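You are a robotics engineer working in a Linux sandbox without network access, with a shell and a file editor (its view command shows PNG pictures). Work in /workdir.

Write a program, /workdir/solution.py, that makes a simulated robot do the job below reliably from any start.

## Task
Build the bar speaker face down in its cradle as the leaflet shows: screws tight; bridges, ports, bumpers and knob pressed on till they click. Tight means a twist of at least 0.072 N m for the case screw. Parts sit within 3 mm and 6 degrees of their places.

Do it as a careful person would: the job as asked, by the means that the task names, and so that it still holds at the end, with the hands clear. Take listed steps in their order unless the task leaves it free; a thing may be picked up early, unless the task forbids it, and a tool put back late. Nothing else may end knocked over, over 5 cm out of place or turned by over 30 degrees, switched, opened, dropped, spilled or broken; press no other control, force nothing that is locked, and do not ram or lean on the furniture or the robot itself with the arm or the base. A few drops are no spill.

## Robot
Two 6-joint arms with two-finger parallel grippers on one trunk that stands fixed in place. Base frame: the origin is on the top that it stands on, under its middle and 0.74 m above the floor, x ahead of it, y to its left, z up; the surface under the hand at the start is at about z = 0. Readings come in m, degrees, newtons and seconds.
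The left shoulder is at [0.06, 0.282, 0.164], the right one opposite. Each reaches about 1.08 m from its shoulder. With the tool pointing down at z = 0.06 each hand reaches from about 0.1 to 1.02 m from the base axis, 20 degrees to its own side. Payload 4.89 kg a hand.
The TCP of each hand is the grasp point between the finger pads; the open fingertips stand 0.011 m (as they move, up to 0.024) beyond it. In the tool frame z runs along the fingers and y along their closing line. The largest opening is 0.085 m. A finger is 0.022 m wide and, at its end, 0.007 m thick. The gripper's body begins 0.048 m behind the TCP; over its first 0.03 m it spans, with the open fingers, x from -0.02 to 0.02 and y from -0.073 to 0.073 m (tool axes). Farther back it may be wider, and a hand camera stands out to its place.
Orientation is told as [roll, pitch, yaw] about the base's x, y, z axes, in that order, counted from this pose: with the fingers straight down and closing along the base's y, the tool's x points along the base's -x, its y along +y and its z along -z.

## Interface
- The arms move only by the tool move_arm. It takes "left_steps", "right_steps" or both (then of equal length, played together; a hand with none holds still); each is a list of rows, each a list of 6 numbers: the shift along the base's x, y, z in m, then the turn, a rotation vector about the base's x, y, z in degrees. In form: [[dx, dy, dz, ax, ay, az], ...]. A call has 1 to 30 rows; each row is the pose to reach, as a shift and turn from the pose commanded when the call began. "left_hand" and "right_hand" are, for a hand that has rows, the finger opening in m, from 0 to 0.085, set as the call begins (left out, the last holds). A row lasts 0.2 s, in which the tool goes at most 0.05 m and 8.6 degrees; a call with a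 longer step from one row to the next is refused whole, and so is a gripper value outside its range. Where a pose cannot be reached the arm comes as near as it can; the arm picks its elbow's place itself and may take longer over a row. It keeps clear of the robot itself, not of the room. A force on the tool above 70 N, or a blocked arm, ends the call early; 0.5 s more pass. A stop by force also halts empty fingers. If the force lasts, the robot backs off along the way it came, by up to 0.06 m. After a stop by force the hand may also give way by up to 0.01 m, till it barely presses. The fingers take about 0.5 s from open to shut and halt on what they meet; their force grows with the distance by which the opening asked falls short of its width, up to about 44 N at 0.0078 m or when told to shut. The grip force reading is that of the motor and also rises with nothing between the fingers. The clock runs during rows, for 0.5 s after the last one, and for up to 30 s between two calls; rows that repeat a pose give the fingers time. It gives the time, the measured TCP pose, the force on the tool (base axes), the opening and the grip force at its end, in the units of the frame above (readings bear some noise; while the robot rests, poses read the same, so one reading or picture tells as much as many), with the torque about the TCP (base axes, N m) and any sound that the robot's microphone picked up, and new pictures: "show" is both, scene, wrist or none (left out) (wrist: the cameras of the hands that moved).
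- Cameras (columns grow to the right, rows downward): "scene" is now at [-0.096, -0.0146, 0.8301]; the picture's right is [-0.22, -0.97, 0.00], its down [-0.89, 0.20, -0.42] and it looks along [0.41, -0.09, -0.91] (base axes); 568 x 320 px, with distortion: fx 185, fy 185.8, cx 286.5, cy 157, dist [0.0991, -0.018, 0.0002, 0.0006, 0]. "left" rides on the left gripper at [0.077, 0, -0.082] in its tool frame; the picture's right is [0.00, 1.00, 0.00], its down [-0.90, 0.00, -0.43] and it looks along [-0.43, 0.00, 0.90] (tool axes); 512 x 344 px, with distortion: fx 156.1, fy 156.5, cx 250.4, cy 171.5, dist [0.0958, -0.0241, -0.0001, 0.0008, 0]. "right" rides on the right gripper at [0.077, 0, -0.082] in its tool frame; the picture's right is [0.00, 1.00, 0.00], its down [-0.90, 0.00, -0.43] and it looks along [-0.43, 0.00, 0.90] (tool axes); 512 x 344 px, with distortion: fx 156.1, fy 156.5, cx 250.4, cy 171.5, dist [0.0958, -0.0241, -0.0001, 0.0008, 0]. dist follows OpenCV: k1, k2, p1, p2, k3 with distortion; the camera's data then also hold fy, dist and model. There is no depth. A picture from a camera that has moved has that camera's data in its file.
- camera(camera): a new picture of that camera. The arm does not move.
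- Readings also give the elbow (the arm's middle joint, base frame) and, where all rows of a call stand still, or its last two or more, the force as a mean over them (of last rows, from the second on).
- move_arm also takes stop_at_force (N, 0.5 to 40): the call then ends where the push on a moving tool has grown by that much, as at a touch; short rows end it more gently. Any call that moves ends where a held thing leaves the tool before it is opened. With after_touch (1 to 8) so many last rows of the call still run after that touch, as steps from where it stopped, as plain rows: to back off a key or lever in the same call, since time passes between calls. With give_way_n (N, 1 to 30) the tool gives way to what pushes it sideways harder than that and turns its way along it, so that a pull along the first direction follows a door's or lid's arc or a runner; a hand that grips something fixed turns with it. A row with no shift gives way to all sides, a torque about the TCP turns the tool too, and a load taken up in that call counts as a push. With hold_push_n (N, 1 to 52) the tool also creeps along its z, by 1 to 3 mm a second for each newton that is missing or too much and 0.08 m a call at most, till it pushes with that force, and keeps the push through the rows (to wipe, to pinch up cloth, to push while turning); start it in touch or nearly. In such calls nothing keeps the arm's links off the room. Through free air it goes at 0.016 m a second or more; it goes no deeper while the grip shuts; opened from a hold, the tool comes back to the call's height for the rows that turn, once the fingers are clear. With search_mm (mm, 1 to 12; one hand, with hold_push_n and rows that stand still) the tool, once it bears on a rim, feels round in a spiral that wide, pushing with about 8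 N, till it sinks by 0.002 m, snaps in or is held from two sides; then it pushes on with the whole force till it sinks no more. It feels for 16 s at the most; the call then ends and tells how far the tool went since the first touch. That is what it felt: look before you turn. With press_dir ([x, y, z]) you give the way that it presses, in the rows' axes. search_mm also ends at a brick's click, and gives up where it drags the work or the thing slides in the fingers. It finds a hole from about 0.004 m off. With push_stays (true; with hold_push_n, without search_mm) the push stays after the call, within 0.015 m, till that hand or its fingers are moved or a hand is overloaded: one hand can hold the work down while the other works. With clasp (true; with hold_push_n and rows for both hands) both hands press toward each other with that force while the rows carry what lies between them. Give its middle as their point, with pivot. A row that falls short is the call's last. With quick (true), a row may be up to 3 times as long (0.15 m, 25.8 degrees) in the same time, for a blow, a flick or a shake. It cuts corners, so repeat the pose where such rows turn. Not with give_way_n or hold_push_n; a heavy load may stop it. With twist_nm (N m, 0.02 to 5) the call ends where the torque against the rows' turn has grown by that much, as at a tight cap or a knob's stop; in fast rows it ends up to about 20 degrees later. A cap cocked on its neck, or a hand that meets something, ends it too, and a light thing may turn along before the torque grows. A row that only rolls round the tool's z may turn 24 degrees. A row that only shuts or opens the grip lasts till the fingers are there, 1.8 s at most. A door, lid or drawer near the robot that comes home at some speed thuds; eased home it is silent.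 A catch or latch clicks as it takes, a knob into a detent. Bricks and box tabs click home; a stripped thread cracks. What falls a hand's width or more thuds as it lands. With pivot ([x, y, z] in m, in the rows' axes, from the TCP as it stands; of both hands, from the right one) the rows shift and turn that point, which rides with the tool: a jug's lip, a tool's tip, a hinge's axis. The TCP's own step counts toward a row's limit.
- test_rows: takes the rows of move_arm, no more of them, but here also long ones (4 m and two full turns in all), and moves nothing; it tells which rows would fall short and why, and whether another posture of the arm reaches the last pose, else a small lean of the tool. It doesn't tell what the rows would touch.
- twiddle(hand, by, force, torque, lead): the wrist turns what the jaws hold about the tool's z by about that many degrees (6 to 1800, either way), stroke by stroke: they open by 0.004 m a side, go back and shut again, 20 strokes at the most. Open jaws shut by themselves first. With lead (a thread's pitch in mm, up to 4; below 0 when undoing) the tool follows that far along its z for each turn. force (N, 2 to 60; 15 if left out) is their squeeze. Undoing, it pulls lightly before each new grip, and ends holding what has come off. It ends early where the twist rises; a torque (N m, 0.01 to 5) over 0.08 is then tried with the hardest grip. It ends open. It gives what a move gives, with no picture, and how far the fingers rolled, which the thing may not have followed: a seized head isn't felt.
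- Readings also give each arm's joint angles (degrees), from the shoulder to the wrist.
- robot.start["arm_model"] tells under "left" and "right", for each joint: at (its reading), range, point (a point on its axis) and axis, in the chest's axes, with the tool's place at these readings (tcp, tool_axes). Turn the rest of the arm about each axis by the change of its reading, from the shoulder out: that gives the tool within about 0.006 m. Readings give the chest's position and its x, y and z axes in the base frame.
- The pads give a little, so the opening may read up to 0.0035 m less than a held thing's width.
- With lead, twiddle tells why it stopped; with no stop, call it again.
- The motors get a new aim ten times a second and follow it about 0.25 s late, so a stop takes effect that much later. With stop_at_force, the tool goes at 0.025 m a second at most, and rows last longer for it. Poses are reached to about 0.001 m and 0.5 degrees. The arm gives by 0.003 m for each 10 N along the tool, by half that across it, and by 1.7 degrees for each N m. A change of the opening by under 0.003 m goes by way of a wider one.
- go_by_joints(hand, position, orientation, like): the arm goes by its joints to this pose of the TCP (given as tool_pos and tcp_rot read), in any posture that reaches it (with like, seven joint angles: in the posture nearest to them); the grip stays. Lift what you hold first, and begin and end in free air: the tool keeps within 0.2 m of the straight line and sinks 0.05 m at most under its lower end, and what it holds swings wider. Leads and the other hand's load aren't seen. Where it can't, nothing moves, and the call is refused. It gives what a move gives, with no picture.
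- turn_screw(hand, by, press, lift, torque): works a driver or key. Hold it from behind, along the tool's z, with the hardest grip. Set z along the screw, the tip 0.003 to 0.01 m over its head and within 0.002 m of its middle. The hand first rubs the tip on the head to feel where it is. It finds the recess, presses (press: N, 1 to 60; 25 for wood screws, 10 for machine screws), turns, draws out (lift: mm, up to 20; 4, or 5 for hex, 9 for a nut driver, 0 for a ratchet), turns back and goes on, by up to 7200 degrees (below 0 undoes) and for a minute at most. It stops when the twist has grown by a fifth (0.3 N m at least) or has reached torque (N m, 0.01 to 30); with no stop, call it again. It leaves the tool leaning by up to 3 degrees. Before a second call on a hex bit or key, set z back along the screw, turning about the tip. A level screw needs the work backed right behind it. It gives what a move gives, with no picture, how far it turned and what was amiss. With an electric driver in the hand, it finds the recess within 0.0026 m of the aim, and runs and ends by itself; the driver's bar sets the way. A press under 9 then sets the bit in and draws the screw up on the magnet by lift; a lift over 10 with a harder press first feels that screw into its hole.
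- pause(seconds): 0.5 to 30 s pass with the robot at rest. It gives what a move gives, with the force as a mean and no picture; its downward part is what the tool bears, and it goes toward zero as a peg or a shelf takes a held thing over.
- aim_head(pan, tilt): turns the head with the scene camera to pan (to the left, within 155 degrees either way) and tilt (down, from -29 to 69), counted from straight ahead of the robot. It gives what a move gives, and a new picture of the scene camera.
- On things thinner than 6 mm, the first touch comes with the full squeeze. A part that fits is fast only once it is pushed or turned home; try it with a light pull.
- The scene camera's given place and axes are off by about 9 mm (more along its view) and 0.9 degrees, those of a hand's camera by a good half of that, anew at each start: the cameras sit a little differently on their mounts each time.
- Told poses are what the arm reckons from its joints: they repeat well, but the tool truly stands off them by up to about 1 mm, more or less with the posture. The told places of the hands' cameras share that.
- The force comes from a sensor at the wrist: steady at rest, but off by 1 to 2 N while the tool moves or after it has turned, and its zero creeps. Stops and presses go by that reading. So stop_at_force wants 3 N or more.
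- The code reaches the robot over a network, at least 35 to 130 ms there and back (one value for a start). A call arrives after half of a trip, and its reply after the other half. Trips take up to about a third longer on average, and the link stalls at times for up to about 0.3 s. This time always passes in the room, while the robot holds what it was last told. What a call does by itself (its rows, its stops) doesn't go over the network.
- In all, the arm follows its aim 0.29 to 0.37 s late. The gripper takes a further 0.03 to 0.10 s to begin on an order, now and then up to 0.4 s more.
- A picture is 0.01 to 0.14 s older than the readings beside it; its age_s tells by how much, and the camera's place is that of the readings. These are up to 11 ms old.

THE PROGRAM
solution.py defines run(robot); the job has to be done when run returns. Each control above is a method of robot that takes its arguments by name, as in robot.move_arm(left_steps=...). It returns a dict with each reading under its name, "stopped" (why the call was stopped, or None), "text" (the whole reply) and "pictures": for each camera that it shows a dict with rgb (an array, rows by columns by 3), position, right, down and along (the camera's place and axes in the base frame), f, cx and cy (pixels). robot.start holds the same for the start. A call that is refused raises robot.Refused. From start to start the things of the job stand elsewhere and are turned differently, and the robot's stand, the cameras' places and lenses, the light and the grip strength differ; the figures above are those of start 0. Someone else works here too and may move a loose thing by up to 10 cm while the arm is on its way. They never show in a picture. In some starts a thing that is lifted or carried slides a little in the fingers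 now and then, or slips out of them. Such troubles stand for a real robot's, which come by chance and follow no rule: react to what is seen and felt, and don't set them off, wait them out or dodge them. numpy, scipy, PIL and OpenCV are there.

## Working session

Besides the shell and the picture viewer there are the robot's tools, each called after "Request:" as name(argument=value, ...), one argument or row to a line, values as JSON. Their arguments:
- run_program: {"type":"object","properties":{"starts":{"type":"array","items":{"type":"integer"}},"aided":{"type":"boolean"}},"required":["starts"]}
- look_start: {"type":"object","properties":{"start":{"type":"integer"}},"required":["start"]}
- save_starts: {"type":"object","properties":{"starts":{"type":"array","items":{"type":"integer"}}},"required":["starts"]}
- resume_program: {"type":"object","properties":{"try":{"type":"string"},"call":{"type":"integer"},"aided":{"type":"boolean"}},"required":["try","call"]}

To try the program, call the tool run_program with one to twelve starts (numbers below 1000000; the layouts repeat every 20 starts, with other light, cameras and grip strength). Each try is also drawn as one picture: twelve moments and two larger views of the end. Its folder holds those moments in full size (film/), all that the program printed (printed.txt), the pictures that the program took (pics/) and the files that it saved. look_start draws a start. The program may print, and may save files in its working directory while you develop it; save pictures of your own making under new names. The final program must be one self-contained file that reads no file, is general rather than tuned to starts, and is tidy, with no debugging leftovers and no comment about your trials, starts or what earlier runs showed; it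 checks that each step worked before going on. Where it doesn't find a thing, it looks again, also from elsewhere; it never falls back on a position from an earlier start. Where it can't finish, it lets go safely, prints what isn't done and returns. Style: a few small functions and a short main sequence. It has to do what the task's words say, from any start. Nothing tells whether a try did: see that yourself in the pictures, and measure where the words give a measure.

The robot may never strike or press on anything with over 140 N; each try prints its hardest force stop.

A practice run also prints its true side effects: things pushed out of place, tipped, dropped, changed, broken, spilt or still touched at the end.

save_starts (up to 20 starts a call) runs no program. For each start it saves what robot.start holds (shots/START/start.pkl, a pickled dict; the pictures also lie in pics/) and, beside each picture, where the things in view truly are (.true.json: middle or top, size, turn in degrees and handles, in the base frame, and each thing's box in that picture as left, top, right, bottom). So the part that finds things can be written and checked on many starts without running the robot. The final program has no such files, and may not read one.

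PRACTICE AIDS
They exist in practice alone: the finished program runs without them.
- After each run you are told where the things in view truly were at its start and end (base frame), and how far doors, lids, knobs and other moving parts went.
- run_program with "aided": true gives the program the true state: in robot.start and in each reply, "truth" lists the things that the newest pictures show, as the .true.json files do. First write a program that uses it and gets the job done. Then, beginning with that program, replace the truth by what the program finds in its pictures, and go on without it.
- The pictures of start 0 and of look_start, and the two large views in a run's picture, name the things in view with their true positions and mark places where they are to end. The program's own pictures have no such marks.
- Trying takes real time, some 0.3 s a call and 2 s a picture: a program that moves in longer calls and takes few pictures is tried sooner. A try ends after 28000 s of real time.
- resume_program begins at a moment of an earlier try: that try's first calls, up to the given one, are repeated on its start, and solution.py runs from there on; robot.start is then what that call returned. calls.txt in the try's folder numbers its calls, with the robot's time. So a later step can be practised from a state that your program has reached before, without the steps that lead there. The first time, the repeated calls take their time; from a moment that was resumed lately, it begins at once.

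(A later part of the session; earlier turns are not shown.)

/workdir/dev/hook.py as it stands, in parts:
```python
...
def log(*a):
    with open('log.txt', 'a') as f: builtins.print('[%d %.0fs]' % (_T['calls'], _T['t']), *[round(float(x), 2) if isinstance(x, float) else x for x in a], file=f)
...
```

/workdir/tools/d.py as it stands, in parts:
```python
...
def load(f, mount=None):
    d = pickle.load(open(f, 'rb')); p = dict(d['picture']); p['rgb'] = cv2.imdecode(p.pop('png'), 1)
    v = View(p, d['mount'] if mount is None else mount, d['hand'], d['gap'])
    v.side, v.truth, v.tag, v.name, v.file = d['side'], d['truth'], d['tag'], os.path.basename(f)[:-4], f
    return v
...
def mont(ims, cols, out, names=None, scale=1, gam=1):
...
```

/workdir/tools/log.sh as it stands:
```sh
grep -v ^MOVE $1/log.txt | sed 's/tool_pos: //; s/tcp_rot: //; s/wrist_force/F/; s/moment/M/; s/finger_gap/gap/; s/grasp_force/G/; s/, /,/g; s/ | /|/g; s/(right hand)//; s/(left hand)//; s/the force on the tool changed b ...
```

Request:
run_program(
  starts=[0,1,2,3,4,5,6,7],
  aided=true,
)

```text
start 0: the program ran to its end; ended at 424 s after 334 calls; force stops 0; side effects: none; picture: runs/011_start0/film.png
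truly, at the start (base frame, m): front housing middle [0.426, -0.1, 0.022], turned -91.0 degrees; steel mesh disc middle [0.181, -0.08, 0.003], turned -77.0 degrees; bar driver middle [0.211, 0.206, 0.012], turned 142.0 degrees; steel mesh disc middle [0.036, 0.235, 0.003], turned 91.0 degrees; bar driver middle [0.12, 0.016, 0.012], turned 86.0 degrees; blue cell pack middle [0.461, 0.122, 0.01], turned -80.0 degrees; sound board middle [0.351, 0.448, 0.024], turned -8.0 degrees; rear shell middle [0.424, -0.383, 0.019], turned 0.0 degrees; driver bridge middle [0.288, 0.344, 0.004], turned 59.0 degrees; driver bridge middle [0.584, 0.211, 0.004], turned -16.0 degrees; bass port middle [0.161, 0.093, 0.011], turned 3.0 degrees; rubber bumper middle [0.505, 0.244, 0.006], turned 114.0 degrees; bass port middle [0.31, 0.165, 0.011], turned 58.0 degrees; rubber bumper middle [0.381, 0.138, 0.006], turned 153.0 degrees; ribbed knob middle [0.404, 0.338, 0.008], turned 106.0 degrees; leaflet middle [0.623, -0.089, 0.133], turned -88.0 degrees
truly, at the end (base frame, m): front housing middle [0.255, 0.263, 0.041], turned -116.0 degrees; steel mesh disc middle [0.194, -0.061, 0.003], turned -89.0 degrees; bar driver middle [0.211, 0.206, 0.012], turned 142.0 degrees; steel mesh disc middle [0.303, 0.363, 0.016], turned 75.0 degrees; bar driver middle [0.12, 0.016, 0.012], turned 86.0 degrees; blue cell pack middle [0.461, 0.122, 0.01], turned -80.0 degrees; sound board middle [0.351, 0.448, 0.024], turned -8.0 degrees; rear shell middle [0.424, -0.383, 0.019], turned 0.0 degrees; driver bridge middle [0.34, -0.111, 0.016], turned -137.0 degrees; case screw middle [0.155, -0.582, 0.01], turned 60.0 degrees; case screw middle [0.232, -0.308, 0.01], turned 172.0 degrees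; rubber bumper middle [0.505, 0.244, 0.006], turned 114.0 degrees; bass port middle [0.31, 0.165, 0.011], turned 58.0 degrees; rubber bumper middle [0.381, 0.138, 0.006], turned 153.0 degrees; ribbed knob middle [0.404, 0.338, 0.008], turned 106.0 degrees; screw block middle [0.24, -0.485, 0.009], turned -90.0 degrees

start 1: the program ran to its end; ended at 307 s after 222 calls; force stops 0; side effects: none; picture: runs/011_start1/film.png
truly, at the start (base frame, m): front housing middle [0.447, -0.067, 0.022], turned -90.0 degrees; steel mesh disc middle [0.148, 0.169, 0.003], turned 139.0 degrees; bar driver middle [0.346, 0.443, 0.012], turned -96.0 degrees; steel mesh disc middle [0.132, 0.285, 0.003], turned -19.0 degrees; bar driver middle [0.657, 0.248, 0.012], turned 95.0 degrees; blue cell pack middle [0.298, 0.197, 0.01], turned 84.0 degrees; sound board middle [0.368, 0.212, 0.024], turned -11.0 degrees; rear shell middle [0.37, -0.37, 0.019], turned 0.0 degrees; driver bridge middle [0.473, 0.177, 0.004], turned 129.0 degrees; driver bridge middle [0.217, 0.196, 0.004], turned -85.0 degrees; case screw middle [0.318, -0.483, 0.01], turned -7.0 degrees; bass port middle [0.232, 0.324, 0.011], turned 102.0 degrees; rubber bumper middle [0.384, 0.311, 0.006], turned 11.0 degrees; bass port middle [0.136, 0.031, 0.011], turned -107.0 degrees; rubber bumper middle [0.334, 0.338, 0.006], turned 109.0 degrees; ribbed knob middle [0.536, 0.263, 0.008], turned -14.0 degrees
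truly, at the end (base frame, m): front housing middle [0.291, -0.081, 0.034], turned -90.0 degrees; steel mesh disc middle [0.148, 0.169, 0.003], turned 139.0 degrees; bar driver middle [0.346, 0.443, 0.012], turned -96.0 degrees; steel mesh disc middle [0.132, 0.285, 0.003], turned -19.0 degrees; bar driver middle [0.657, 0.248, 0.012], turned 95.0 degrees; rear shell middle [0.291, -0.081, 0.055], turned -90.0 degrees; driver bridge middle [0.473, 0.177, 0.004], turned 129.0 degrees; driver bridge middle [0.217, 0.196, 0.004], turned -85.0 degrees; case screw middle [0.011, -0.295, 0.01], turned 40.0 degrees; case screw middle [0.2, -0.18, 0.01], turned -19.0 degrees; case screw middle [0.189, -0.124, 0.01], turned -13.0 degrees; bass port middle [0.232, 0.324, 0.011], turned 102.0 degrees; rubber bumper middle [0.384, 0.311, 0.006], turned 11.0 degrees; bass port middle [0.136, 0.031, 0.011], turned -107.0 degrees; rubber bumper middle [0.334, 0.338, 0.006], turned 109.0 degrees; ribbed knob middle [0.279, -0.129, 0.067], turned -105.0 degrees

start 2: the program crashed; ended at 196 s after 135 calls; force stops 0; side effects: bar back is still touched; picture: runs/011_start2/film.png
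truly, at the start (base frame, m): front housing middle [0.383, -0.15, 0.022], turned -97.0 degrees; steel mesh disc middle [0.106, 0.064, 0.003], turned -83.0 degrees; bar driver middle [0.086, -0.122, 0.012], turned 67.0 degrees; bar driver middle [0.239, 0.211, 0.012], turned -90.0 degrees; blue cell pack middle [0.342, 0.149, 0.01], turned -95.0 degrees; sound board middle [0.34, 0.259, 0.024], turned 174.0 degrees; rear shell middle [0.382, -0.446, 0.019], turned 180.0 degrees; driver bridge middle [0.629, 0.149, 0.004], turned -132.0 degrees; driver bridge middle [0.477, 0.161, 0.004], turned 110.0 degrees; bass port middle [0.183, 0.392, 0.011], turned -98.0 degrees; rubber bumper middle [0.255, 0.307, 0.006], turned 166.0 degrees; bass port middle [0.07, 0.2, 0.011], turned 37.0 degrees; rubber bumper middle [0.28, 0.118, 0.006], turned -142.0 degrees; ribbed knob middle [0.245, 0.38, 0.008], turned 32.0 degrees; leaflet middle [0.57, -0.141, 0.133], turned -93.0 degrees; cross screwdriver middle [0.343, -0.552, 0.015], turned 13.0 degrees
truly, at the end (base frame, m): front housing middle [0.241, -0.129, 0.034], turned -90.0 degrees; steel mesh disc middle [0.106, 0.064, 0.003], turned -83.0 degrees; bar driver middle [0.086, -0.122, 0.012], turned 67.0 degrees; steel mesh disc middle [0.091, 0.297, 0.003], turned -134.0 degrees; bar driver middle [0.239, 0.211, 0.012], turned -90.0 degrees; blue cell pack middle [0.342, 0.149, 0.01], turned -95.0 degrees; sound board middle [0.34, 0.259, 0.024], turned 174.0 degrees; rear shell middle [0.382, -0.446, 0.019], turned 180.0 degrees; driver bridge middle [0.629, 0.149, 0.004], turned -132.0 degrees; driver bridge middle [0.477, 0.161, 0.004], turned 110.0 degrees; case screw middle [0.218, -0.373, 0.01], turned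 47.0 degrees; case screw middle [0.071, -0.241, 0.01], turned -171.0 degrees; bass port middle [0.183, 0.392, 0.011], turned -98.0 degrees; rubber bumper middle [0.255, 0.307, 0.006], turned 166.0 degrees; bass port middle [0.07, 0.2, 0.011], turned 37.0 degrees; rubber bumper middle [0.28, 0.118, 0.006], turned -142.0 degrees
Traceback (most recent call last):
  File "solution.py", line 1192, in run
    install(worker, seat); break
    ~~~~~~~^^^^^^^^^^^^^^
  File "solution.py", line 1142, in install
    place = places[carry(worker, [host.pose @ p for p in places], hold)]
            ~~~~~~^^^^^^^^^^^^^^^^^^^^^^^^^^^^^^^^^^^^^^^^^^^^^^^^^^^^^^
TypeError: list indices must be integers or slices, not NoneType

start 3: the program crashed; ended at 459 s after 187 calls; force stops 0; side effects: none; picture: runs/011_start3/film.png
truly, at the start (base frame, m): front housing middle [0.434, -0.021, 0.022], turned 94.0 degrees; bar driver middle [0.379, 0.346, 0.012], turned -157.0 degrees; steel mesh disc middle [0.02, 0.19, 0.003], turned -81.0 degrees; bar driver middle [0.158, 0.125, 0.012], turned 143.0 degrees; blue cell pack middle [0.584, 0.315, 0.01], turned 87.0 degrees; sound board middle [0.411, 0.229, 0.024], turned -152.0 degrees; rear shell middle [0.403, -0.258, 0.019], turned 0.0 degrees; driver bridge middle [0.454, 0.458, 0.004], turned 46.0 degrees; driver bridge middle [0.56, 0.435, 0.004], turned 89.0 degrees; rubber bumper middle [0.318, 0.57, 0.006], turned -71.0 degrees; bass port middle [0.273, 0.261, 0.011], turned -180.0 degrees; ribbed knob middle [0.195, 0.204, 0.008], turned 77.0 degrees; leaflet middle [0.629, 0.02, 0.133], turned -90.0 degrees; cross screwdriver middle [0.461, -0.379, 0.015], turned -25.0 degrees
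truly, at the end (base frame, m): front housing middle [0.289, 0.038, 0.04], turned -89.0 degrees; steel mesh disc middle [0.214, 0.387, 0.003], turned 63.0 degrees; bar driver middle [0.379, 0.346, 0.012], turned -157.0 degrees; steel mesh disc middle [0.02, 0.19, 0.003], turned -81.0 degrees; bar driver middle [0.158, 0.125, 0.012], turned 143.0 degrees; blue cell pack middle [0.584, 0.315, 0.01], turned 87.0 degrees; sound board middle [0.411, 0.229, 0.024], turned -152.0 degrees; rear shell middle [0.288, 0.037, 0.061], turned -89.0 degrees; driver bridge middle [0.454, 0.458, 0.004], turned 46.0 degrees; driver bridge middle [0.56, 0.435, 0.004], turned 89.0 degrees; case screw middle [0.184, -0.104, 0.01], turned 57.0 degrees; case screw middle [0.251, 0.197, 0.064], turned -149.0 degrees; bass port middle [0.258, 0.505, 0.011], turned -164.0 degrees; rubber bumper middle [0.318, 0.57, 0.006], turned -71.0 degrees; bass port middle [0.273, 0.261, 0.011], turned -180.0 degrees; rubber bumper middle [0.114, 0.284, 0.006], turned -99.0 degrees
Traceback (most recent call last):
  File "solution.py", line 1198, in run
    worker.use(None)
    ~~~~~~~~~~^^^^^^
  File "solution.py", line 876, in use
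    if not self.travel(frame(*self.arm.around(350, 0), 200)):
           ~~~~~~~~~~~^^^^^^^^^^^^^^^^^^^^^^^^^^^^^^^^^^^^^^
  File "solution.py", line 869, in travel
    self.arm.follow(route, gap, rest=1)
    ~~~~~~~~~~~~~~~^^^^^^^^^^^^^^^^^^^^
  File "solution.py", line 740, in follow
    raise Trouble(f"the {self.side} arm stopped: {reply['stopped'] or 'out of reach'}")
<run_path>.Trouble: the left arm stopped: stopped in row 4 (left hand): the held thing left the tool; the commanded pose is now the measured one

start 4: the program ran to its end; ended at 317 s after 222 calls; force stops 3, the hardest at 99 N; side effects: none; picture: runs/011_start4/film.png
truly, at the start (base frame, m): front housing middle [0.422, 0.013, 0.022], turned -90.0 degrees; steel mesh disc middle [0.157, 0.232, 0.003], turned 58.0 degrees; bar driver middle [0.15, 0.062, 0.012], turned -22.0 degrees; steel mesh disc middle [0.223, 0.581, 0.003], turned 87.0 degrees; bar driver middle [0.553, 0.564, 0.012], turned 63.0 degrees; blue cell pack middle [0.468, 0.424, 0.01], turned -81.0 degrees; sound board middle [0.282, 0.316, 0.024], turned -114.0 degrees; rear shell middle [0.46, -0.244, 0.019], turned -177.0 degrees; driver bridge middle [0.497, 0.321, 0.004], turned 19.0 degrees; driver bridge middle [0.38, 0.513, 0.004], turned 129.0 degrees; case screw middle [0.231, -0.151, 0.01], turned -74.0 degrees; case screw middle [0.226, -0.406, 0.01], turned 21.0 degrees; case screw middle [0.252, -0.235, 0.01], turned -77.0 degrees; bass port middle [0.13, 0.305, 0.011], turned 48.0 degrees; rubber bumper middle [0.378, 0.289, 0.006], turned 64.0 degrees; bass port middle [0.291, 0.531, 0.011], turned -99.0 degrees
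truly, at the end (base frame, m): front housing middle [0.351, 0.076, 0.035], turned -132.0 degrees; steel mesh disc middle [0.425, 0.159, 0.012], turned 38.0 degrees; bar driver middle [0.15, 0.062, 0.012], turned -22.0 degrees; bar driver middle [0.553, 0.564, 0.012], turned 63.0 degrees; blue cell pack middle [0.468, 0.424, 0.01], turned -81.0 degrees; sound board middle [0.282, 0.316, 0.024], turned -114.0 degrees; rear shell middle [0.46, -0.244, 0.019], turned -177.0 degrees; driver bridge middle [0.497, 0.321, 0.004], turned 19.0 degrees; driver bridge middle [0.29, 0.186, 0.016], turned -87.0 degrees; bass port middle [0.13, 0.305, 0.011], turned 48.0 degrees; rubber bumper middle [0.378, 0.289, 0.006], turned 64.0 degrees; bass port middle [0.291, 0.531, 0.011], turned -99.0 degrees; rubber bumper middle [0.41, 0.333, 0.006], turned -171.0 degrees; ribbed knob middle [0.579, 0.431, 0.008], turned -24.0 degrees; medium coil middle [0.28, -0.825, 0.011], turned -90.0 degrees; large coil middle [0.28, -0.9, 0.014], turned -90.0 degrees

start 5: the program ran to its end; ended at 321 s after 222 calls; force stops 0; side effects: none; picture: runs/011_start5/film.png
truly, at the start (base frame, m): front housing middle [0.439, -0.038, 0.022], turned -90.0 degrees; steel mesh disc middle [0.132, 0.24, 0.003], turned -69.0 degrees; bar driver middle [0.575, 0.345, 0.012], turned 106.0 degrees; steel mesh disc middle [0.235, 0.242, 0.003], turned 115.0 degrees; bar driver middle [0.386, 0.339, 0.012], turned -46.0 degrees; blue cell pack middle [0.096, 0.044, 0.01], turned 1.0 degrees; sound board middle [0.556, 0.481, 0.024], turned 80.0 degrees; rear shell middle [0.472, -0.305, 0.019], turned 0.0 degrees; driver bridge middle [0.393, 0.228, 0.004], turned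 156.0 degrees; driver bridge middle [0.515, 0.263, 0.004], turned -90.0 degrees; case screw middle [0.508, -0.237, 0.01], turned -115.0 degrees; bass port middle [0.31, 0.428, 0.011], turned -130.0 degrees; rubber bumper middle [0.485, 0.412, 0.006], turned 154.0 degrees; ribbed knob middle [0.468, 0.333, 0.008], turned 39.0 degrees; leaflet middle [0.629, -0.03, 0.133], turned -90.0 degrees
truly, at the end (base frame, m): front housing middle [0.291, -0.029, 0.034], turned -90.0 degrees; steel mesh disc middle [0.132, 0.24, 0.003], turned -69.0 degrees; bar driver middle [0.575, 0.345, 0.012], turned 106.0 degrees; steel mesh disc middle [0.235, 0.242, 0.003], turned 115.0 degrees; bar driver middle [0.386, 0.339, 0.012], turned -46.0 degrees; sound board middle [0.291, -0.068, 0.045], turned -90.0 degrees; rear shell middle [0.292, -0.028, 0.055], turned -90.0 degrees; driver bridge middle [0.393, 0.228, 0.004], turned 156.0 degrees; driver bridge middle [0.515, 0.263, 0.004], turned -90.0 degrees; case screw middle [0.13, -0.201, 0.01], turned -104.0 degrees; case screw middle [0.508, -0.237, 0.01], turned -115.0 degrees; bass port middle [0.31, 0.428, 0.011], turned -130.0 degrees; rubber bumper middle [0.22, 0.359, 0.006], turned -104.0 degrees; bass port middle [0.235, 0.415, 0.011], turned 45.0 degrees; ribbed knob middle [0.281, -0.058, 0.071], turned -2.0 degrees; medium coil middle [0.28, -0.925, 0.011], turned -90.0 degrees

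start 6: the program crashed; ended at 217 s after 157 calls; force stops 0; side effects: none; picture: runs/011_start6/film.png
truly, at the start (base frame, m): front housing middle [0.416, -0.144, 0.022], turned -89.0 degrees; steel mesh disc middle [0.072, -0.101, 0.003], turned 101.0 degrees; bar driver middle [0.415, 0.197, 0.012], turned -11.0 degrees; steel mesh disc middle [0.544, 0.13, 0.003], turned -77.0 degrees; bar driver middle [0.211, 0.128, 0.012], turned -8.0 degrees; blue cell pack middle [0.518, 0.334, 0.01], turned 103.0 degrees; sound board middle [0.416, 0.377, 0.024], turned -28.0 degrees; rear shell middle [0.343, -0.433, 0.019], turned -5.0 degrees; driver bridge middle [0.111, 0.032, 0.004], turned 55.0 degrees; driver bridge middle [0.585, 0.213, 0.004], turned -162.0 degrees; case screw middle [0.274, -0.574, 0.01], turned -21.0 degrees; case screw middle [0.294, -0.351, 0.01], turned -43.0 degrees; bass port middle [0.297, 0.148, 0.011], turned 127.0 degrees; rubber bumper middle [0.331, 0.07, 0.006], turned 90.0 degrees; bass port middle [0.102, 0.243, 0.011], turned -86.0 degrees; rubber bumper middle [0.379, 0.299, 0.006], turned -77.0 degrees
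truly, at the end (base frame, m): front housing middle [0.241, -0.13, 0.034], turned -90.0 degrees; steel mesh disc middle [0.072, -0.101, 0.003], turned 101.0 degrees; bar driver middle [0.415, 0.197, 0.012], turned -11.0 degrees; steel mesh disc middle [0.544, 0.13, 0.003], turned -77.0 degrees; bar driver middle [0.211, 0.128, 0.012], turned -8.0 degrees; blue cell pack middle [0.518, 0.334, 0.01], turned 103.0 degrees; sound board middle [0.416, 0.377, 0.024], turned -28.0 degrees; rear shell middle [0.433, -0.437, 0.019], turned -5.0 degrees; driver bridge middle [0.111, 0.032, 0.004], turned 55.0 degrees; driver bridge middle [0.585, 0.213, 0.004], turned -162.0 degrees; case screw middle [0.274, -0.574, 0.01], turned -21.0 degrees; case screw middle [0.294, -0.351, 0.01], turned -43.0 degrees; bass port middle [0.297, 0.148, 0.011], turned 127.0 degrees; rubber bumper middle [0.331, 0.07, 0.006], turned 90.0 degrees; bass port middle [0.102, 0.243, 0.011], turned -86.0 degrees; rubber bumper middle [0.379, 0.299, 0.006], turned -77.0 degrees
Traceback (most recent call last):
  File "solution.py", line 1192, in run
    install(worker, seat); break
    ~~~~~~~^^^^^^^^^^^^^^
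  File "solution.py", line 1138, in install
    host = next(t for t in worker.bench.built if t.kind is seat.host)
StopIteration

start 7: the program crashed; ended at 232 s after 183 calls; force stops 0; side effects: none; picture: runs/011_start7/film.png
truly, at the start (base frame, m): front housing middle [0.45, 0.078, 0.022], turned -84.0 degrees; steel mesh disc middle [0.317, 0.401, 0.003], turned 162.0 degrees; bar driver middle [0.097, 0.162, 0.012], turned 17.0 degrees; steel mesh disc middle [0.295, 0.505, 0.003], turned -60.0 degrees; bar driver middle [0.219, 0.399, 0.012], turned -35.0 degrees; blue cell pack middle [0.459, 0.618, 0.01], turned 33.0 degrees; sound board middle [0.506, 0.528, 0.024], turned -113.0 degrees; rear shell middle [0.37, -0.17, 0.019], turned 0.0 degrees; driver bridge middle [0.455, 0.323, 0.004], turned -160.0 degrees; driver bridge middle [0.208, 0.654, 0.004], turned 139.0 degrees; case screw middle [0.342, -0.4, 0.01], turned 168.0 degrees; bass port middle [0.556, 0.387, 0.011], turned 27.0 degrees; rubber bumper middle [0.413, 0.396, 0.006], turned 42.0 degrees; bass port middle [0.372, 0.325, 0.011], turned 174.0 degrees; rubber bumper middle [0.209, 0.51, 0.006], turned -147.0 degrees; ribbed knob middle [0.558, 0.456, 0.008], turned -138.0 degrees
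truly, at the end (base frame, m): front housing middle [0.43, 0.227, 0.028], turned -94.0 degrees; steel mesh disc middle [0.317, 0.401, 0.003], turned 162.0 degrees; bar driver middle [0.097, 0.162, 0.012], turned 17.0 degrees; steel mesh disc middle [0.295, 0.505, 0.003], turned -60.0 degrees; bar driver middle [0.219, 0.399, 0.012], turned -35.0 degrees; blue cell pack middle [0.459, 0.618, 0.01], turned 33.0 degrees; sound board middle [0.506, 0.528, 0.024], turned -113.0 degrees; rear shell middle [0.37, -0.17, 0.019], turned 0.0 degrees; driver bridge middle [0.455, 0.323, 0.004], turned -160.0 degrees; bass port middle [0.556, 0.387, 0.011], turned 27.0 degrees; bass port middle [0.376, 0.331, 0.011], turned 118.0 degrees; ribbed knob middle [0.558, 0.456, 0.008], turned -138.0 degrees; leaflet middle [0.629, 0.12, 0.133], turned -90.0 degrees; medium coil middle [0.28, -0.775, 0.011], turned -90.0 degrees; large coil middle [0.28, -0.85, 0.014], turned -90.0 degrees
Traceback (most recent call last):
  File "solution.py", line 1192, in run
    install(worker, seat); break
    ~~~~~~~^^^^^^^^^^^^^^
  File "solution.py", line 1138, in install
    host = next(t for t in worker.bench.built if t.kind is seat.host)
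StopIteration
```

```bash
cd /workdir; for s in 0 4 7 3; do echo "--- $s"; grep -v "calibrated\|^\[.*\] \[(" runs/011_start$s/log.txt | sed 's/array//g; s/  */ /g' | head -$([ $s = 3 ] && echo 50 || echo 16) | cut -c1-200; done
```

```text
--- 0
[113 158s] ===== front housing 0
[115 165s] hold front housing [ 427.75 -100.3 ] left cost 7.9 [ 0. -0. -91.17] rank 0
[116 165s] seen front housing [ 0.04 -0.14 0.09] sup 0.83 158
[118 166s] seen front housing [-0.3 -0.4 -0.14] sup 0.77 119
[122 173s] gripped 2.7 [ 0.38 -0.08 0. ] [-0.3 -0. -0.18]
[123 173s] in hand (([ 0.34, 2.88, -0.67, 0.26, 0.27]), 0.88, 52)
[126 176s] at seat 2.7 (([-0.03, 2.6 , -1.33, 0.2 , 0.11]), 0.8, 52)
[126 176s] host [-0.11 -0. -0.04] 0.4807481 35 [ 0.3 -0. -90. ]
[127 178s] above [ 0.03 0.02 26.9 ] [0.2 0.1 0.11]
[128 182s] touch True [-0.17 -0.58 0.6 ] [-0.2 -0. 0.11]
[130 183s] press [-0.17 -0.38 0.6 ] [-0.2 -0. 0.11] False
[133 187s] placed [ 1.41 -0. -0.01] 0.91924137 19
[133 187s] ===== mesh disc 0
[139 203s] hold mesh disc [ 38.4 235.22] right cost 14.4 [ 0. -0. 81.09] rank 0
[140 203s] seen mesh disc [-1.64 1.19 0. ] sup 0.65 48
[142 205s] seen mesh disc [-0.36 0.36 0. ] sup 0.60 48
--- 4
[111 145s] ===== front housing 0
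[113 152s] hold front housing [421.61 12.41] left cost 10.6 [ 0. -0. -89.81] rank 0
[114 152s] seen front housing [-1.59 0.92 0.19] sup 0.68 132
[116 154s] seen front housing [-0.22 -0.22 -0.12] sup 0.66 99
[120 160s] gripped 2.9 [-0.2 -0.6 0.1] [ 0.1 0.4 -0.17]
[121 160s] in hand (([ 0.46, -0.43, -1.67, 0.17, 0.46]), 0.66, 58)
[124 163s] at seat 2.9 (([ 0.59, -1.29, -1.4 , -0.03, 0.26]), 0.78, 59)
[124 163s] host [-0.13 -0. 0.08] 0.3922977 33 [ -0.1 -0. -90.2]
[125 164s] above [ 0.51 -0.42 27.4 ] [-0.1 -0.1 -0.2]
[126 167s] touch True [ 0.81 -0.32 8. ] [ 0.1 -0.1 -0. ]
[128 169s] press [ 0.71 -0.32 3.8 ] [ 0.3 -0. -0. ] False
[129 186s] search [0.71 0.58 0. ] [ 0.2 -1.2 -0. ] False
[132 189s] placed [-1.22 0.59 -0.3 ] 0.71481484 85
[132 189s] ===== mesh disc 0
[134 195s] hold mesh disc [221.18 581.33] left cost 24.5 [ 0. 20. 84.26] rank 0
[135 195s] seen mesh disc [-0. 0.29 -0.01] sup 0.92 48
--- 7
[111 152s] ===== front housing 0
[113 159s] hold front housing [448.94 78.44] left cost 33.9 [ 0. 20. -83.64] rank 4
[114 159s] seen front housing [-0.25 -0.15 0.04] sup 0.79 129
[116 161s] seen front housing [-0.31 -0.09 -0.16] sup 0.78 107
[120 168s] gripped 2.9 [ 0.42 -0.28 -0.16] [-0.29 0.3 -0.03]
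[121 168s] in hand (([ 0.14, -1.19, -0.74, -0.25, 0.1 ]), 0.68, 77)
[127 177s] set aside [424.21 228. 21.44]
[129 179s] hold front housing [424.21 228. ] left cost 3.4 [ 0. -0. -89.87] rank 0
[130 179s] seen front housing [ 0.43 -1.37 -0.88] sup 0.28 131
[136 185s] TROUBLE the front housing is not where it was
[137 186s] ===== front housing 1
[137 186s] survey for front housing left
[167 216s] hold front housing [422.89 230.32] left cost 3.4 [ 0. -0. -92.05] rank 0
[168 216s] seen front housing [ 1.91 -0.84 -0.95] sup 0.39 167
[170 217s] seen front housing [0.81 0.38 0.68] sup 0.47 93
[172 221s] TROUBLE the fingers met something on the way to the front housing
--- 3
[111 151s] ===== front housing 0
[113 158s] hold front housing [433.11 -20.95] left cost 11.2 [ 0. -0. -85.81] rank 0
[114 158s] seen front housing [0.8 1.3 0.3] sup 0.80 168
[116 159s] seen front housing [-0.37 -0.13 -0.32] sup 0.80 90
[120 167s] gripped 2.9 [-0.06 0.14 0.2 ] [ 0. -0.3 -0.08]
[121 167s] in hand (([ 0.04, -0.27, 0.19, 0.27, 0.05]), 0.9, 44)
[124 174s] at seat 2.9 (([ 3.21, 1.07, -1.09, 0.36, 0.19]), 0.81, 44)
[124 174s] host [ 0.75 -0. -0.06] 0.3995784 33 [ 0.1 0.1 89.6]
[125 176s] above [ 0.03 -0.2 26.9 ] [0. 0.1 0.18]
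[126 179s] touch True [ 0.23 -0.3 5.4 ] [-0.1 -0.5 0.28]
[128 180s] press [ 0.33 -1.2 4.5 ] [-0.1 -0.2 0.18] False
[129 189s] search [ 0.73 -2.5 0.2 ] [ 0.2 2.3 -0.02] False
[132 191s] placed [-0.03 -0.61 0.03] 0.85146874 69
[132 191s] ===== rear shell 0
[134 195s] hold rear shell [ 402.1 -257.81] left cost 5.6 [ 0. -0. 0.48] rank 0
[135 195s] seen rear shell [0.37 1.07 0.02] sup 0.84 219
[137 197s] seen rear shell [0.21 0.15 0.01] sup 0.77 166
[141 204s] gripped 40.0 [-0.29 -0.36 -0.2 ] [ 0.3 0. -0.3]
[142 204s] in hand (([ 0.3 , 1.47, -0.48, 0.04, 0.2 ]), 0.9, 68)
[145 208s] at seat 40.0 (([-0.55, -0.54, -0.28, -0.12, 0.31]), 0.85, 71)
[145 208s] host [0. 0. 0.] 0.0 0 [ 0.1 0.2 -89.8]
[146 209s] above [ 0.22 0.3 38.4 ] [-0.3 -0.2 -0.02]
[147 214s] touch True [0.32 0.1 1.4 ] [ 0.2 -0.1 -0.02]
[149 215s] press [-0.08 -0. 1.4 ] [ 0.2 -0.1 -0.02] False
[152 219s] placed [-0.64 0.22 0.08] 0.8548773 125
[152 219s] ===== screw 0
[154 221s] hold screw [101.35 -55.58] left cost 3.3 [ 0. -0. -75.] rank 0
[155 221s] seen screw [0.41 0.93 0. ] sup 0.75 20
[157 223s] seen screw [ 0.25 0.19 -0. ] sup 0.84 20
[161 230s] gripped 8.8 [-0.12 -0.18 0.3 ] [0.2 0.2 0.2]
[162 230s] in hand (([0.36, 0. , 0.06, 1.41, 0. ]), 0.47, 6)
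[165 233s] at seat 8.8 (([0.68, 0.01, 0.37, 1.22, 0. ]), 0.39, 6)
[165 233s] host [0.97 0.06 0.45] 0.9458466 51 [ -0.2 -0.1 -44.9]
[166 236s] above [ 0.79 0.07 10.6 ] [ 0.3 -0. -0.27]
[167 237s] touch True [ 0.39 -0.13 7.4 ] [ 0.2 -0. -0.27]
[169 242s] search [-0.81 -0.73 -2. ] [ 0. -0. 0.03] False
[172 244s] placed [-1.16 1.42 -0. ] 0.7483754 20
[176 250s] head height 9.3
[180 317s] twiddle [-0.2 -0.84 3.1 ] None
[181 386s] twiddle [ 0.1 -1.24 1.1 ] None
[182 454s] twiddle [ 0.5 -2.74 1. ] it turns too hard, or the strokes slip, at about 0.10 N m
[185 458s] head height 9.2
```

```bash
cd /workdir; cat > tools/lg.sh <<'EOF'
#!/bin/bash
# lg.sh run start [from_call to_call] [grep -v pattern]
awk -v a=${3:-0} -v b=${4:-99999} '{n=substr($1,2)+0; if(n>=a&&n<=b)print}' /workdir/runs/$1_start$2/log.txt | grep -v "calibrated\|^\[.*\] \[(\|${5:-zzzz}" | sed 's/array//g; s/  */ /g; s/\[ /[/g; s/ \]/]/g; s/ ,/,/g; s/, / /g; s/(\[/[/g; s/\])/]/g' | cut -c1-220
EOF
cat > tools/cl.sh <<'EOF'
#!/bin/bash
awk -v a=$3 -v b=$4 '{n=$1+0; if(n>=a&&n<=b)print}' /workdir/runs/$1_start$2/calls.log | grep -v " camera " | cut -c1-${5:-420}
EOF
chmod +x tools/*.sh; tools/lg.sh 011 0 143 190 seen; echo; tools/lg.sh 011 1 120 230 "seen\|gripped"; echo;  tools/cl.sh 011 3 180 187 700
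```

```text
[146 212s] gripped 54.4 [-0.7 0.19 0.2] [-0.1 0.3 -0.2]
[147 212s] in hand ([-0.21 0.2 -0.94 2.1 0.01] 0.74 34)
[150 216s] at seat 54.4 ([-0.37 0.14 0.94 -0.23 0.] 0.94 33)
[150 216s] host [-0.04 1.14 0.05] 0.8680083 28 [0.2 0. 89.8]
[151 218s] above [-0.25 -0.11 16.6] [-0.3 0.1 -0.14]
[152 220s] touch True [0.05 -0.01 1.1] [0.2 -0. 0.36]
[154 222s] press [0.15 0.09 1.] [-0.1 -0. 0.36] False
[157 225s] placed [3.89 2.99 0.] 0.23850837 46
[157 225s] ===== driver 0
[159 228s] hold driver [121.53 15.59] right cost 3.0 [0. -0. 67.5] rank 0
[167 231s] TROUBLE the driver is not where it was
[168 232s] ===== driver 1
[170 235s] hold driver [212.62 205.43] right cost 4.3 [0. -0. 64.97] rank 0
[177 240s] TROUBLE the driver is not where it was
[178 241s] ===== driver 2
[178 241s] survey for driver right
[187 246s] TROUBLE the right arm stopped: stopped in row 7 (right hand): the arm was blocked (upper arm on something outside); the commanded pose is now the measured one
[188 247s] ===== bridge 0

[123 169s] in hand ([0.43 2.22 -0.2 -0.38 -0.11] 0.87 67)
[126 172s] at seat 2.8 ([-0.35 1.62 -0.3 -0.5 -0.24] 0.85 67)
[126 172s] host [-0.46 0. -0.] 0.42173052 32 [-0.2 -0.1 -90.]
[127 174s] above [-0.56 0.64 26.5] [0.1 -0. 0.03]
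[128 177s] touch True [-0.36 0.04 3.1] [0. -0. 0.03]
[130 179s] press [-0.46 0.04 0.5] [0. 0.3 0.03] False
[133 182s] placed [2.04 0.55 0.01] 0.9304574 83
[133 182s] ===== sound board 0
[135 186s] hold sound board [369.82 211.79] left cost 2.4 [0. -0. -10.61] rank 0
[143 194s] in hand ([0.49 0.46 -0.52 -0.3 -0.11] 0.91 25)
[146 198s] at seat 20.0 ([-2.42 -1.84 1.26 -0.58 0.09] 0.68 28)
[146 198s] host [1.48 0.07 0.02] 0.9123573 61 [-0.1 -0. -89.8]
[147 200s] above [-0.23 -0.64 8.5] [-0.1 -0. -0.29]
[148 202s] touch True [-0.13 -0.14 6.4] [-0.1 -0. -0.29]
[150 203s] press [-0.03 -0.24 6.3] [-0.2 -0.1 -0.29] False
[151 206s] search [-1.63 -0.04 0.6] [0.2 0.2 0.01] False
[154 209s] placed [0.68 0.71 -0.2] 0.8595087 38
[154 209s] ===== cell pack 0
[156 212s] hold cell pack [299.78 197.11] left cost 3.0 [0. -0. -95.6] rank 0
[164 221s] in hand ([-0.84 1.82 0.37 0.66 -0.62] 0.75 13)
[167 224s] at seat 37.2 ([-0.22 1.55 0.08 0.52 0.1] 0.87 12)
[167 224s] host [-0.21 0.7 -0.04] 0.9092202 77 [0.2 -0.2 -90.2]
[168 226s] above [-0.16 0.26 12.5] [0.2 -0.2 -0.15]
[169 228s] touch True [0.14 0.16 9.1] [0.3 -0.1 -0.15]
[171 229s] press [0.24 0.16 9.2] [0. -0. -0.05] False
[172 233s] search [-1.16 0.96 1.3] [-0.2 -0. -0.25] False
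[175 236s] placed [1.65 0.11 0.44] 0.77596563 40
[175 236s] ===== rear shell 0
[177 240s] hold rear shell [370.63 -370.04] left cost 6.3 [0. -0. -0.04] rank 0
[185 248s] in hand ([-0.27 0.31 0.44 0.15 0.04] 0.84 64)
[188 252s] at seat 40.0 ([-2.31 2.05 -0.13 0.14 0.07] 0.83 66)
[188 252s] host [0. 0. 0.] 0.0 0 [0. 0.1 -90.]
[189 254s] above [0.07 0.21 38.1] [0. 0.1 0.05]
[190 257s] touch True [-0.23 -0.59 18.9] [-0.3 -0.4 0.15]
[192 258s] press [-0.83 -0.79 12.7] [-0.4 -0.6 0.05] False
[193 266s] search [-3.13 -6.19 0.4] [0.6 4.2 -1.45] False
[196 269s] placed [-0.74 -2.34 -0.71] 0.9289295 86
[196 269s] ===== knob 0
[198 273s] hold knob [537.47 263.12] left cost 3.4 [0. -0. -7.23] rank 0
[206 281s] in hand ([0.07 0.81 -0.03 -1.14 -0.01] 0.86 27)
[209 286s] at seat 25.6 ([-1.51 2.47 -1.44 -0.32 -0.01] 0.94 28)
[209 286s] host [-0.76 -2.18 -0.8] 0.7717331 97 [-0.2 -0.1 -90.3]
[210 288s] above [0.75 0.02 13.8] [-0.3 -0.1 0.05]
[211 289s] touch True [0.75 -0.08 11.3] [0.2 0.4 0.05]
[213 291s] press 8 [0.85 -0.28 11.2] [0.2 0.4 0.05] False
[214 292s] press 16 [0.85 -0.78 10.4] [0.4 0.3 0.15] False
[215 294s] press 28 [0.45 -1.38 4.2] [0.3 0.2 0.05] False
[216 296s] press 45 [-0.15 -0.88 -4.1] [0.1 0.3 0.05] False
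[219 299s] placed [1.95 -0.25 -0.] 0.8865383 48

180 317.2 l twiddle install<run {'hand': 'left', 'by': 1800, 'force': 20, 'torque': 0.11, 'lead': 0.7} [0.2545,0.1807,0.0844]|[-0.2,-0.4,-174.7]|F[1.6,0.2,-0.1]|mean force: [1.44,0.33,0.14]|M[-0.01,0.17,0.14]|gap0.0144|G0.2|fingers rolled: 1050.0|strokes: 7
181 385.7 l twiddle install<run {'hand': 'left', 'by': 1800, 'force': 20, 'torque': 0.11, 'lead': 0.7} [0.2548,0.1803,0.0824]|[-0.6,0.2,-110.7]|F[0.8,0.5,0.1]|mean force: [0.91,0.57,0.36]|M[-0.05,0.06,0.11]|gap0.0144|G0.1|fingers rolled: 835.0|strokes: 7
182 453.5 l twiddle install<run {'hand': 'left', 'by': 1800, 'force': 20, 'torque': 0.11, 'lead': 0.7} [0.2552,0.1788,0.0823]|[0.2,0.7,-47.5]|F[0.7,0.5,0.5]|mean force: [0.55,0.46,0.58]|M[-0.04,0.08,0.04]|gap0.0144|G0.0|fingers rolled: 473.0|strokes: 9|stopped: it turns too hard,or the strokes slip,at about 0.10 N m
183 454.9 l  install<run {'steps': 3, 'hand': 0.0} [0.2544,0.1819,0.1058]|[0.0,0.4,-24.8]|F[-0.5,0.4,-1.7]|M[0.0,-0.03,-0.04]|gap0.0088|G31.7
185 457.9 l  touch<install {'steps': 13, 'stop_at_force': 4} [0.2549,0.181,0.0905]|[-0.2,-0.3,-24.9]|F[-0.1,-2.3,-1.0]|M[0.07,-0.04,-0.04]|gap0.0088|G31.6|stopped in row 11 (left hand): TOUCH
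186 457.9 l test_rows can_follow<travel {'steps': 9} every row is in reach
187 459.4 l  travel<use {'steps': 10} [0.2807,0.2214,0.1383]|[-0.2,-0.6,-20.7]|F[0.0,-0.5,-0.3]|M[0.04,0.02,0.0]|gap0.0|G25.9|stopped in row 4 (left hand): the held thing left the tool; the commanded pose is now the measured one
```

View /workdir/runs/011_start0/film.png

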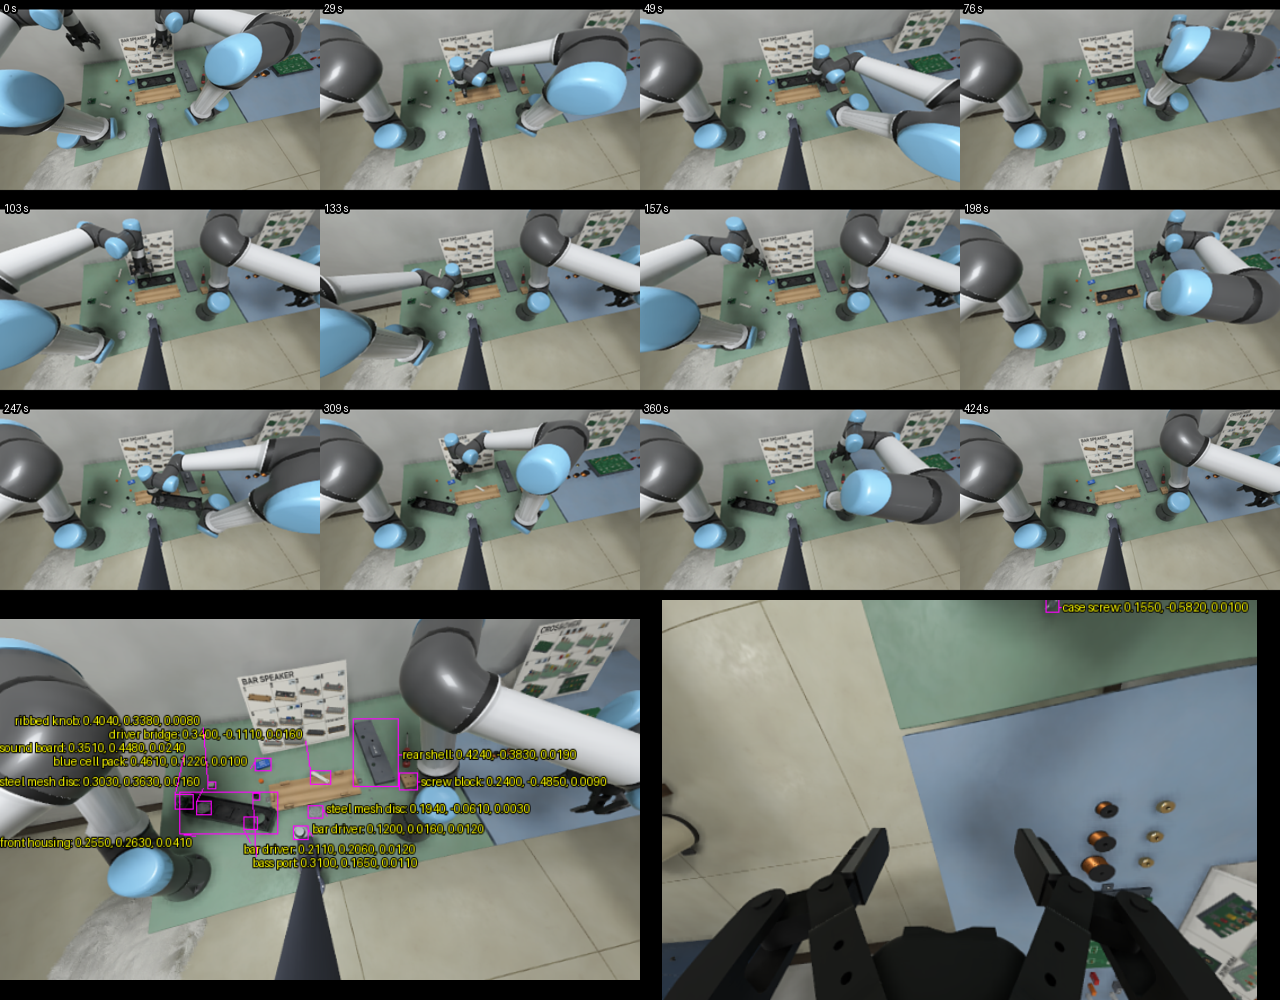

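```bash
cd /workdir; tools/cl.sh 011 0 154 188 200; cat > tools/sv.py <<'EOF'
"""sv.py run start first last [cols scale]: montage of saved views"""
from d import *
run, s = sys.argv[1:3]
fs = sorted(glob.glob('/workdir/runs/%s_start%s/v*.pkl' % (run, s)))
if ',' in sys.argv[3]: fs = [f for f in fs if str(int(f[-8:-4])) in sys.argv[3].split(',')]
else: fs = [f for f in fs if int(sys.argv[3]) <= int(f[-8:-4]) <= int(sys.argv[4])]
vs = [load(f) for f in fs]
mont([v.rgb for v in vs], int(sys.argv[5]) if len(sys.argv) > 5 else 3, 'a', [v.name + ' ' + v.tag for v in vs], float(sys.argv[6]) if len(sys.argv) > 6 else 1, 0.7)
EOF
cd tools; python sv.py 011 0 150 190 3 0.9
```

```text
154 222.2 r  press<install {'steps': 4, 'hold_push_n': 6, 'press_dir': [0, 0, -1]} [0.2914,0.0324,0.0371]|[-0.1,0.0,90.3]|F[-1.6,-1.6,5.5]|mean force: [-1.39,-1.43,5.16]|M[0.05,-0.12,0.01]|gap0.0544|G
155 224.1 r  grip<let_go {'steps': 2, 'hand': 0.063} [0.2914,0.0324,0.0368]|[-0.1,-0.1,90.3]|F[-0.2,-0.1,-1.4]|mean force: [-0.15,-0.33,-0.77]|M[0.02,-0.01,-0.01]|gap0.0624|G0.1
156 225.4 r  let_go<install {'steps': 3} [0.2911,0.0323,0.0797]|[0.0,-0.1,90.3]|F[0.0,-0.3,-2.3]|M[0.09,0.02,-0.01]|gap0.0628|G0.0
158 225.4 r test_rows can_follow<travel {'steps': 9} every row is in reach
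159 228.2 r  travel<approach {'steps': 8, 'hand': 0.085} [0.122,0.0154,0.1248]|[0.0,-0.4,67.4]|F[1.6,1.1,-3.2]|mean force: [0.42,0.48,-3.03]|M[0.0,0.19,0.0]|gap0.0689|G0.1
161 228.2 r test_rows can_follow<travel {'steps': 6} right hand would fall short: row 4,5,6 (row 4: the arm would meet the robot's body; short by 0.005 m and 2.0 degrees; no clear posture reaches the 
162 228.2 r test_rows can_follow<travel {'steps': 8} right hand would fall short: row 5,6,7,8 (row 5: the arm would meet the robot's body; short by 0.005 m and 2.0 degrees; no clear posture reaches th
163 228.2 r test_rows can_follow<travel {'steps': 17} right hand would fall short: row 16,17 (row 16: the arm would meet the robot's body; short by 0.024 m and 0.0 degrees; no clear posture reaches th
164 228.2 r test_rows can_follow<travel {'steps': 16} right hand would fall short: row 16 (row 16: the arm would meet the robot's body; short by 0.028 m and 0.0 degrees; no clear posture reaches the l
165 228.2 r test_rows can_follow<travel {'steps': 4} every row is in reach
166 230.8 r  travel<look_from {'steps': 5, 'hand': 0.085} [0.1902,-0.0207,0.1508]|[-0.1,6.2,71.9]|F[1.0,0.2,-3.1]|mean force: [1.12,-0.36,-2.65]|M[0.1,0.11,-0.01]|gap0.0689|G0.0
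168 231.9 r  run<<module> {'steps': 1} [0.1901,-0.0207,0.1507]|[-0.1,6.2,71.9]|F[0.9,0.5,-3.3]|mean force: [0.86,0.38,-3.41]|M[0.05,0.09,-0.01]|gap0.0689|G0.1
169 231.9 r test_rows can_follow<travel {'steps': 10} every row is in reach
170 234.7 r  travel<approach {'steps': 9, 'hand': 0.085} [0.2128,0.2052,0.1248]|[0.1,-0.3,64.9]|F[1.0,0.7,-3.0]|mean force: [1.17,1.08,-2.76]|M[0.06,0.09,0.0]|gap0.0693|G0.1
172 234.7 r test_rows can_follow<travel {'steps': 5} every row is in reach
173 236.9 r  travel<look_from {'steps': 6, 'hand': 0.085} [0.0977,0.1709,0.158]|[-0.1,0.2,86.2]|F[0.6,0.2,-2.7]|mean force: [-0.05,-0.33,-2.04]|M[0.14,0.09,0.01]|gap0.0693|G0.2
175 236.9 r test_rows can_follow<travel {'steps': 7} every row is in reach
176 239.6 r  travel<look_from {'steps': 8, 'hand': 0.085} [0.2991,0.1224,0.1579]|[-0.1,0.1,66.4]|F[0.4,0.6,-3.5]|mean force: [1.36,0.57,-3.0]|M[0.05,0.02,0.0]|gap0.0695|G0.0
178 240.8 r  run<<module> {'steps': 1} [0.2989,0.1225,0.1579]|[-0.1,0.0,66.4]|F[0.6,0.8,-3.2]|mean force: [0.6,0.7,-3.04]|M[0.03,0.07,-0.01]|gap0.0695|G0.0
179 240.8 r test_rows can_follow<travel {'steps': 6} every row is in reach
180 243.1 r  travel<look_from {'steps': 7, 'hand': 0.085} [0.1809,0.0332,0.1315]|[0.4,5.0,75.0]|F[0.6,0.2,-2.9]|mean force: [0.29,-0.13,-3.25]|M[0.11,0.06,0.0]|gap0.0699|G0.0
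182 243.1 r test_rows can_follow<travel {'steps': 9} right hand would fall short: row 8,9 (row 8: the arm would meet the robot's body; short by 0.019 m and 3.0 degrees; no clear posture reaches the la
183 243.1 r test_rows can_follow<travel {'steps': 11} right hand would fall short: row 9,10,11 (row 9: the arm would meet the robot's body; short by 0.019 m and 3.0 degrees; no clear posture reaches t
184 243.1 r test_rows can_follow<travel {'steps': 19} right hand would fall short: row 18,19 (row 18: the arm would meet the robot's body; short by 0.015 m and 0.0 degrees; no clear posture reaches th
185 243.1 r test_rows can_follow<travel {'steps': 15} right hand would fall short: row 15 (row 15: the arm would meet the robot's body; short by 0.007 m and 0.0 degrees; no clear posture reaches the l
186 243.1 r test_rows can_follow<travel {'steps': 8} every row is in reach
187 245.7 r  travel<look_from {'steps': 9, 'hand': 0.085} [0.1927,-0.0815,0.1327]|[0.1,15.6,66.3]|F[5.2,10.3,-3.0]|M[-0.15,0.2,-0.05]|gap0.0708|G0.0|the right upper arm leant on something,up to 67 N|h
188 246.7 r  run<<module> {'steps': 1} [0.1926,-0.0813,0.1332]|[0.1,15.3,66.3]|F[5.6,10.9,-3.8]|mean force: [5.49,10.83,-3.72]|M[-0.13,0.23,-0.03]|gap0.0708|G0.0|the right upper arm leant on something
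```

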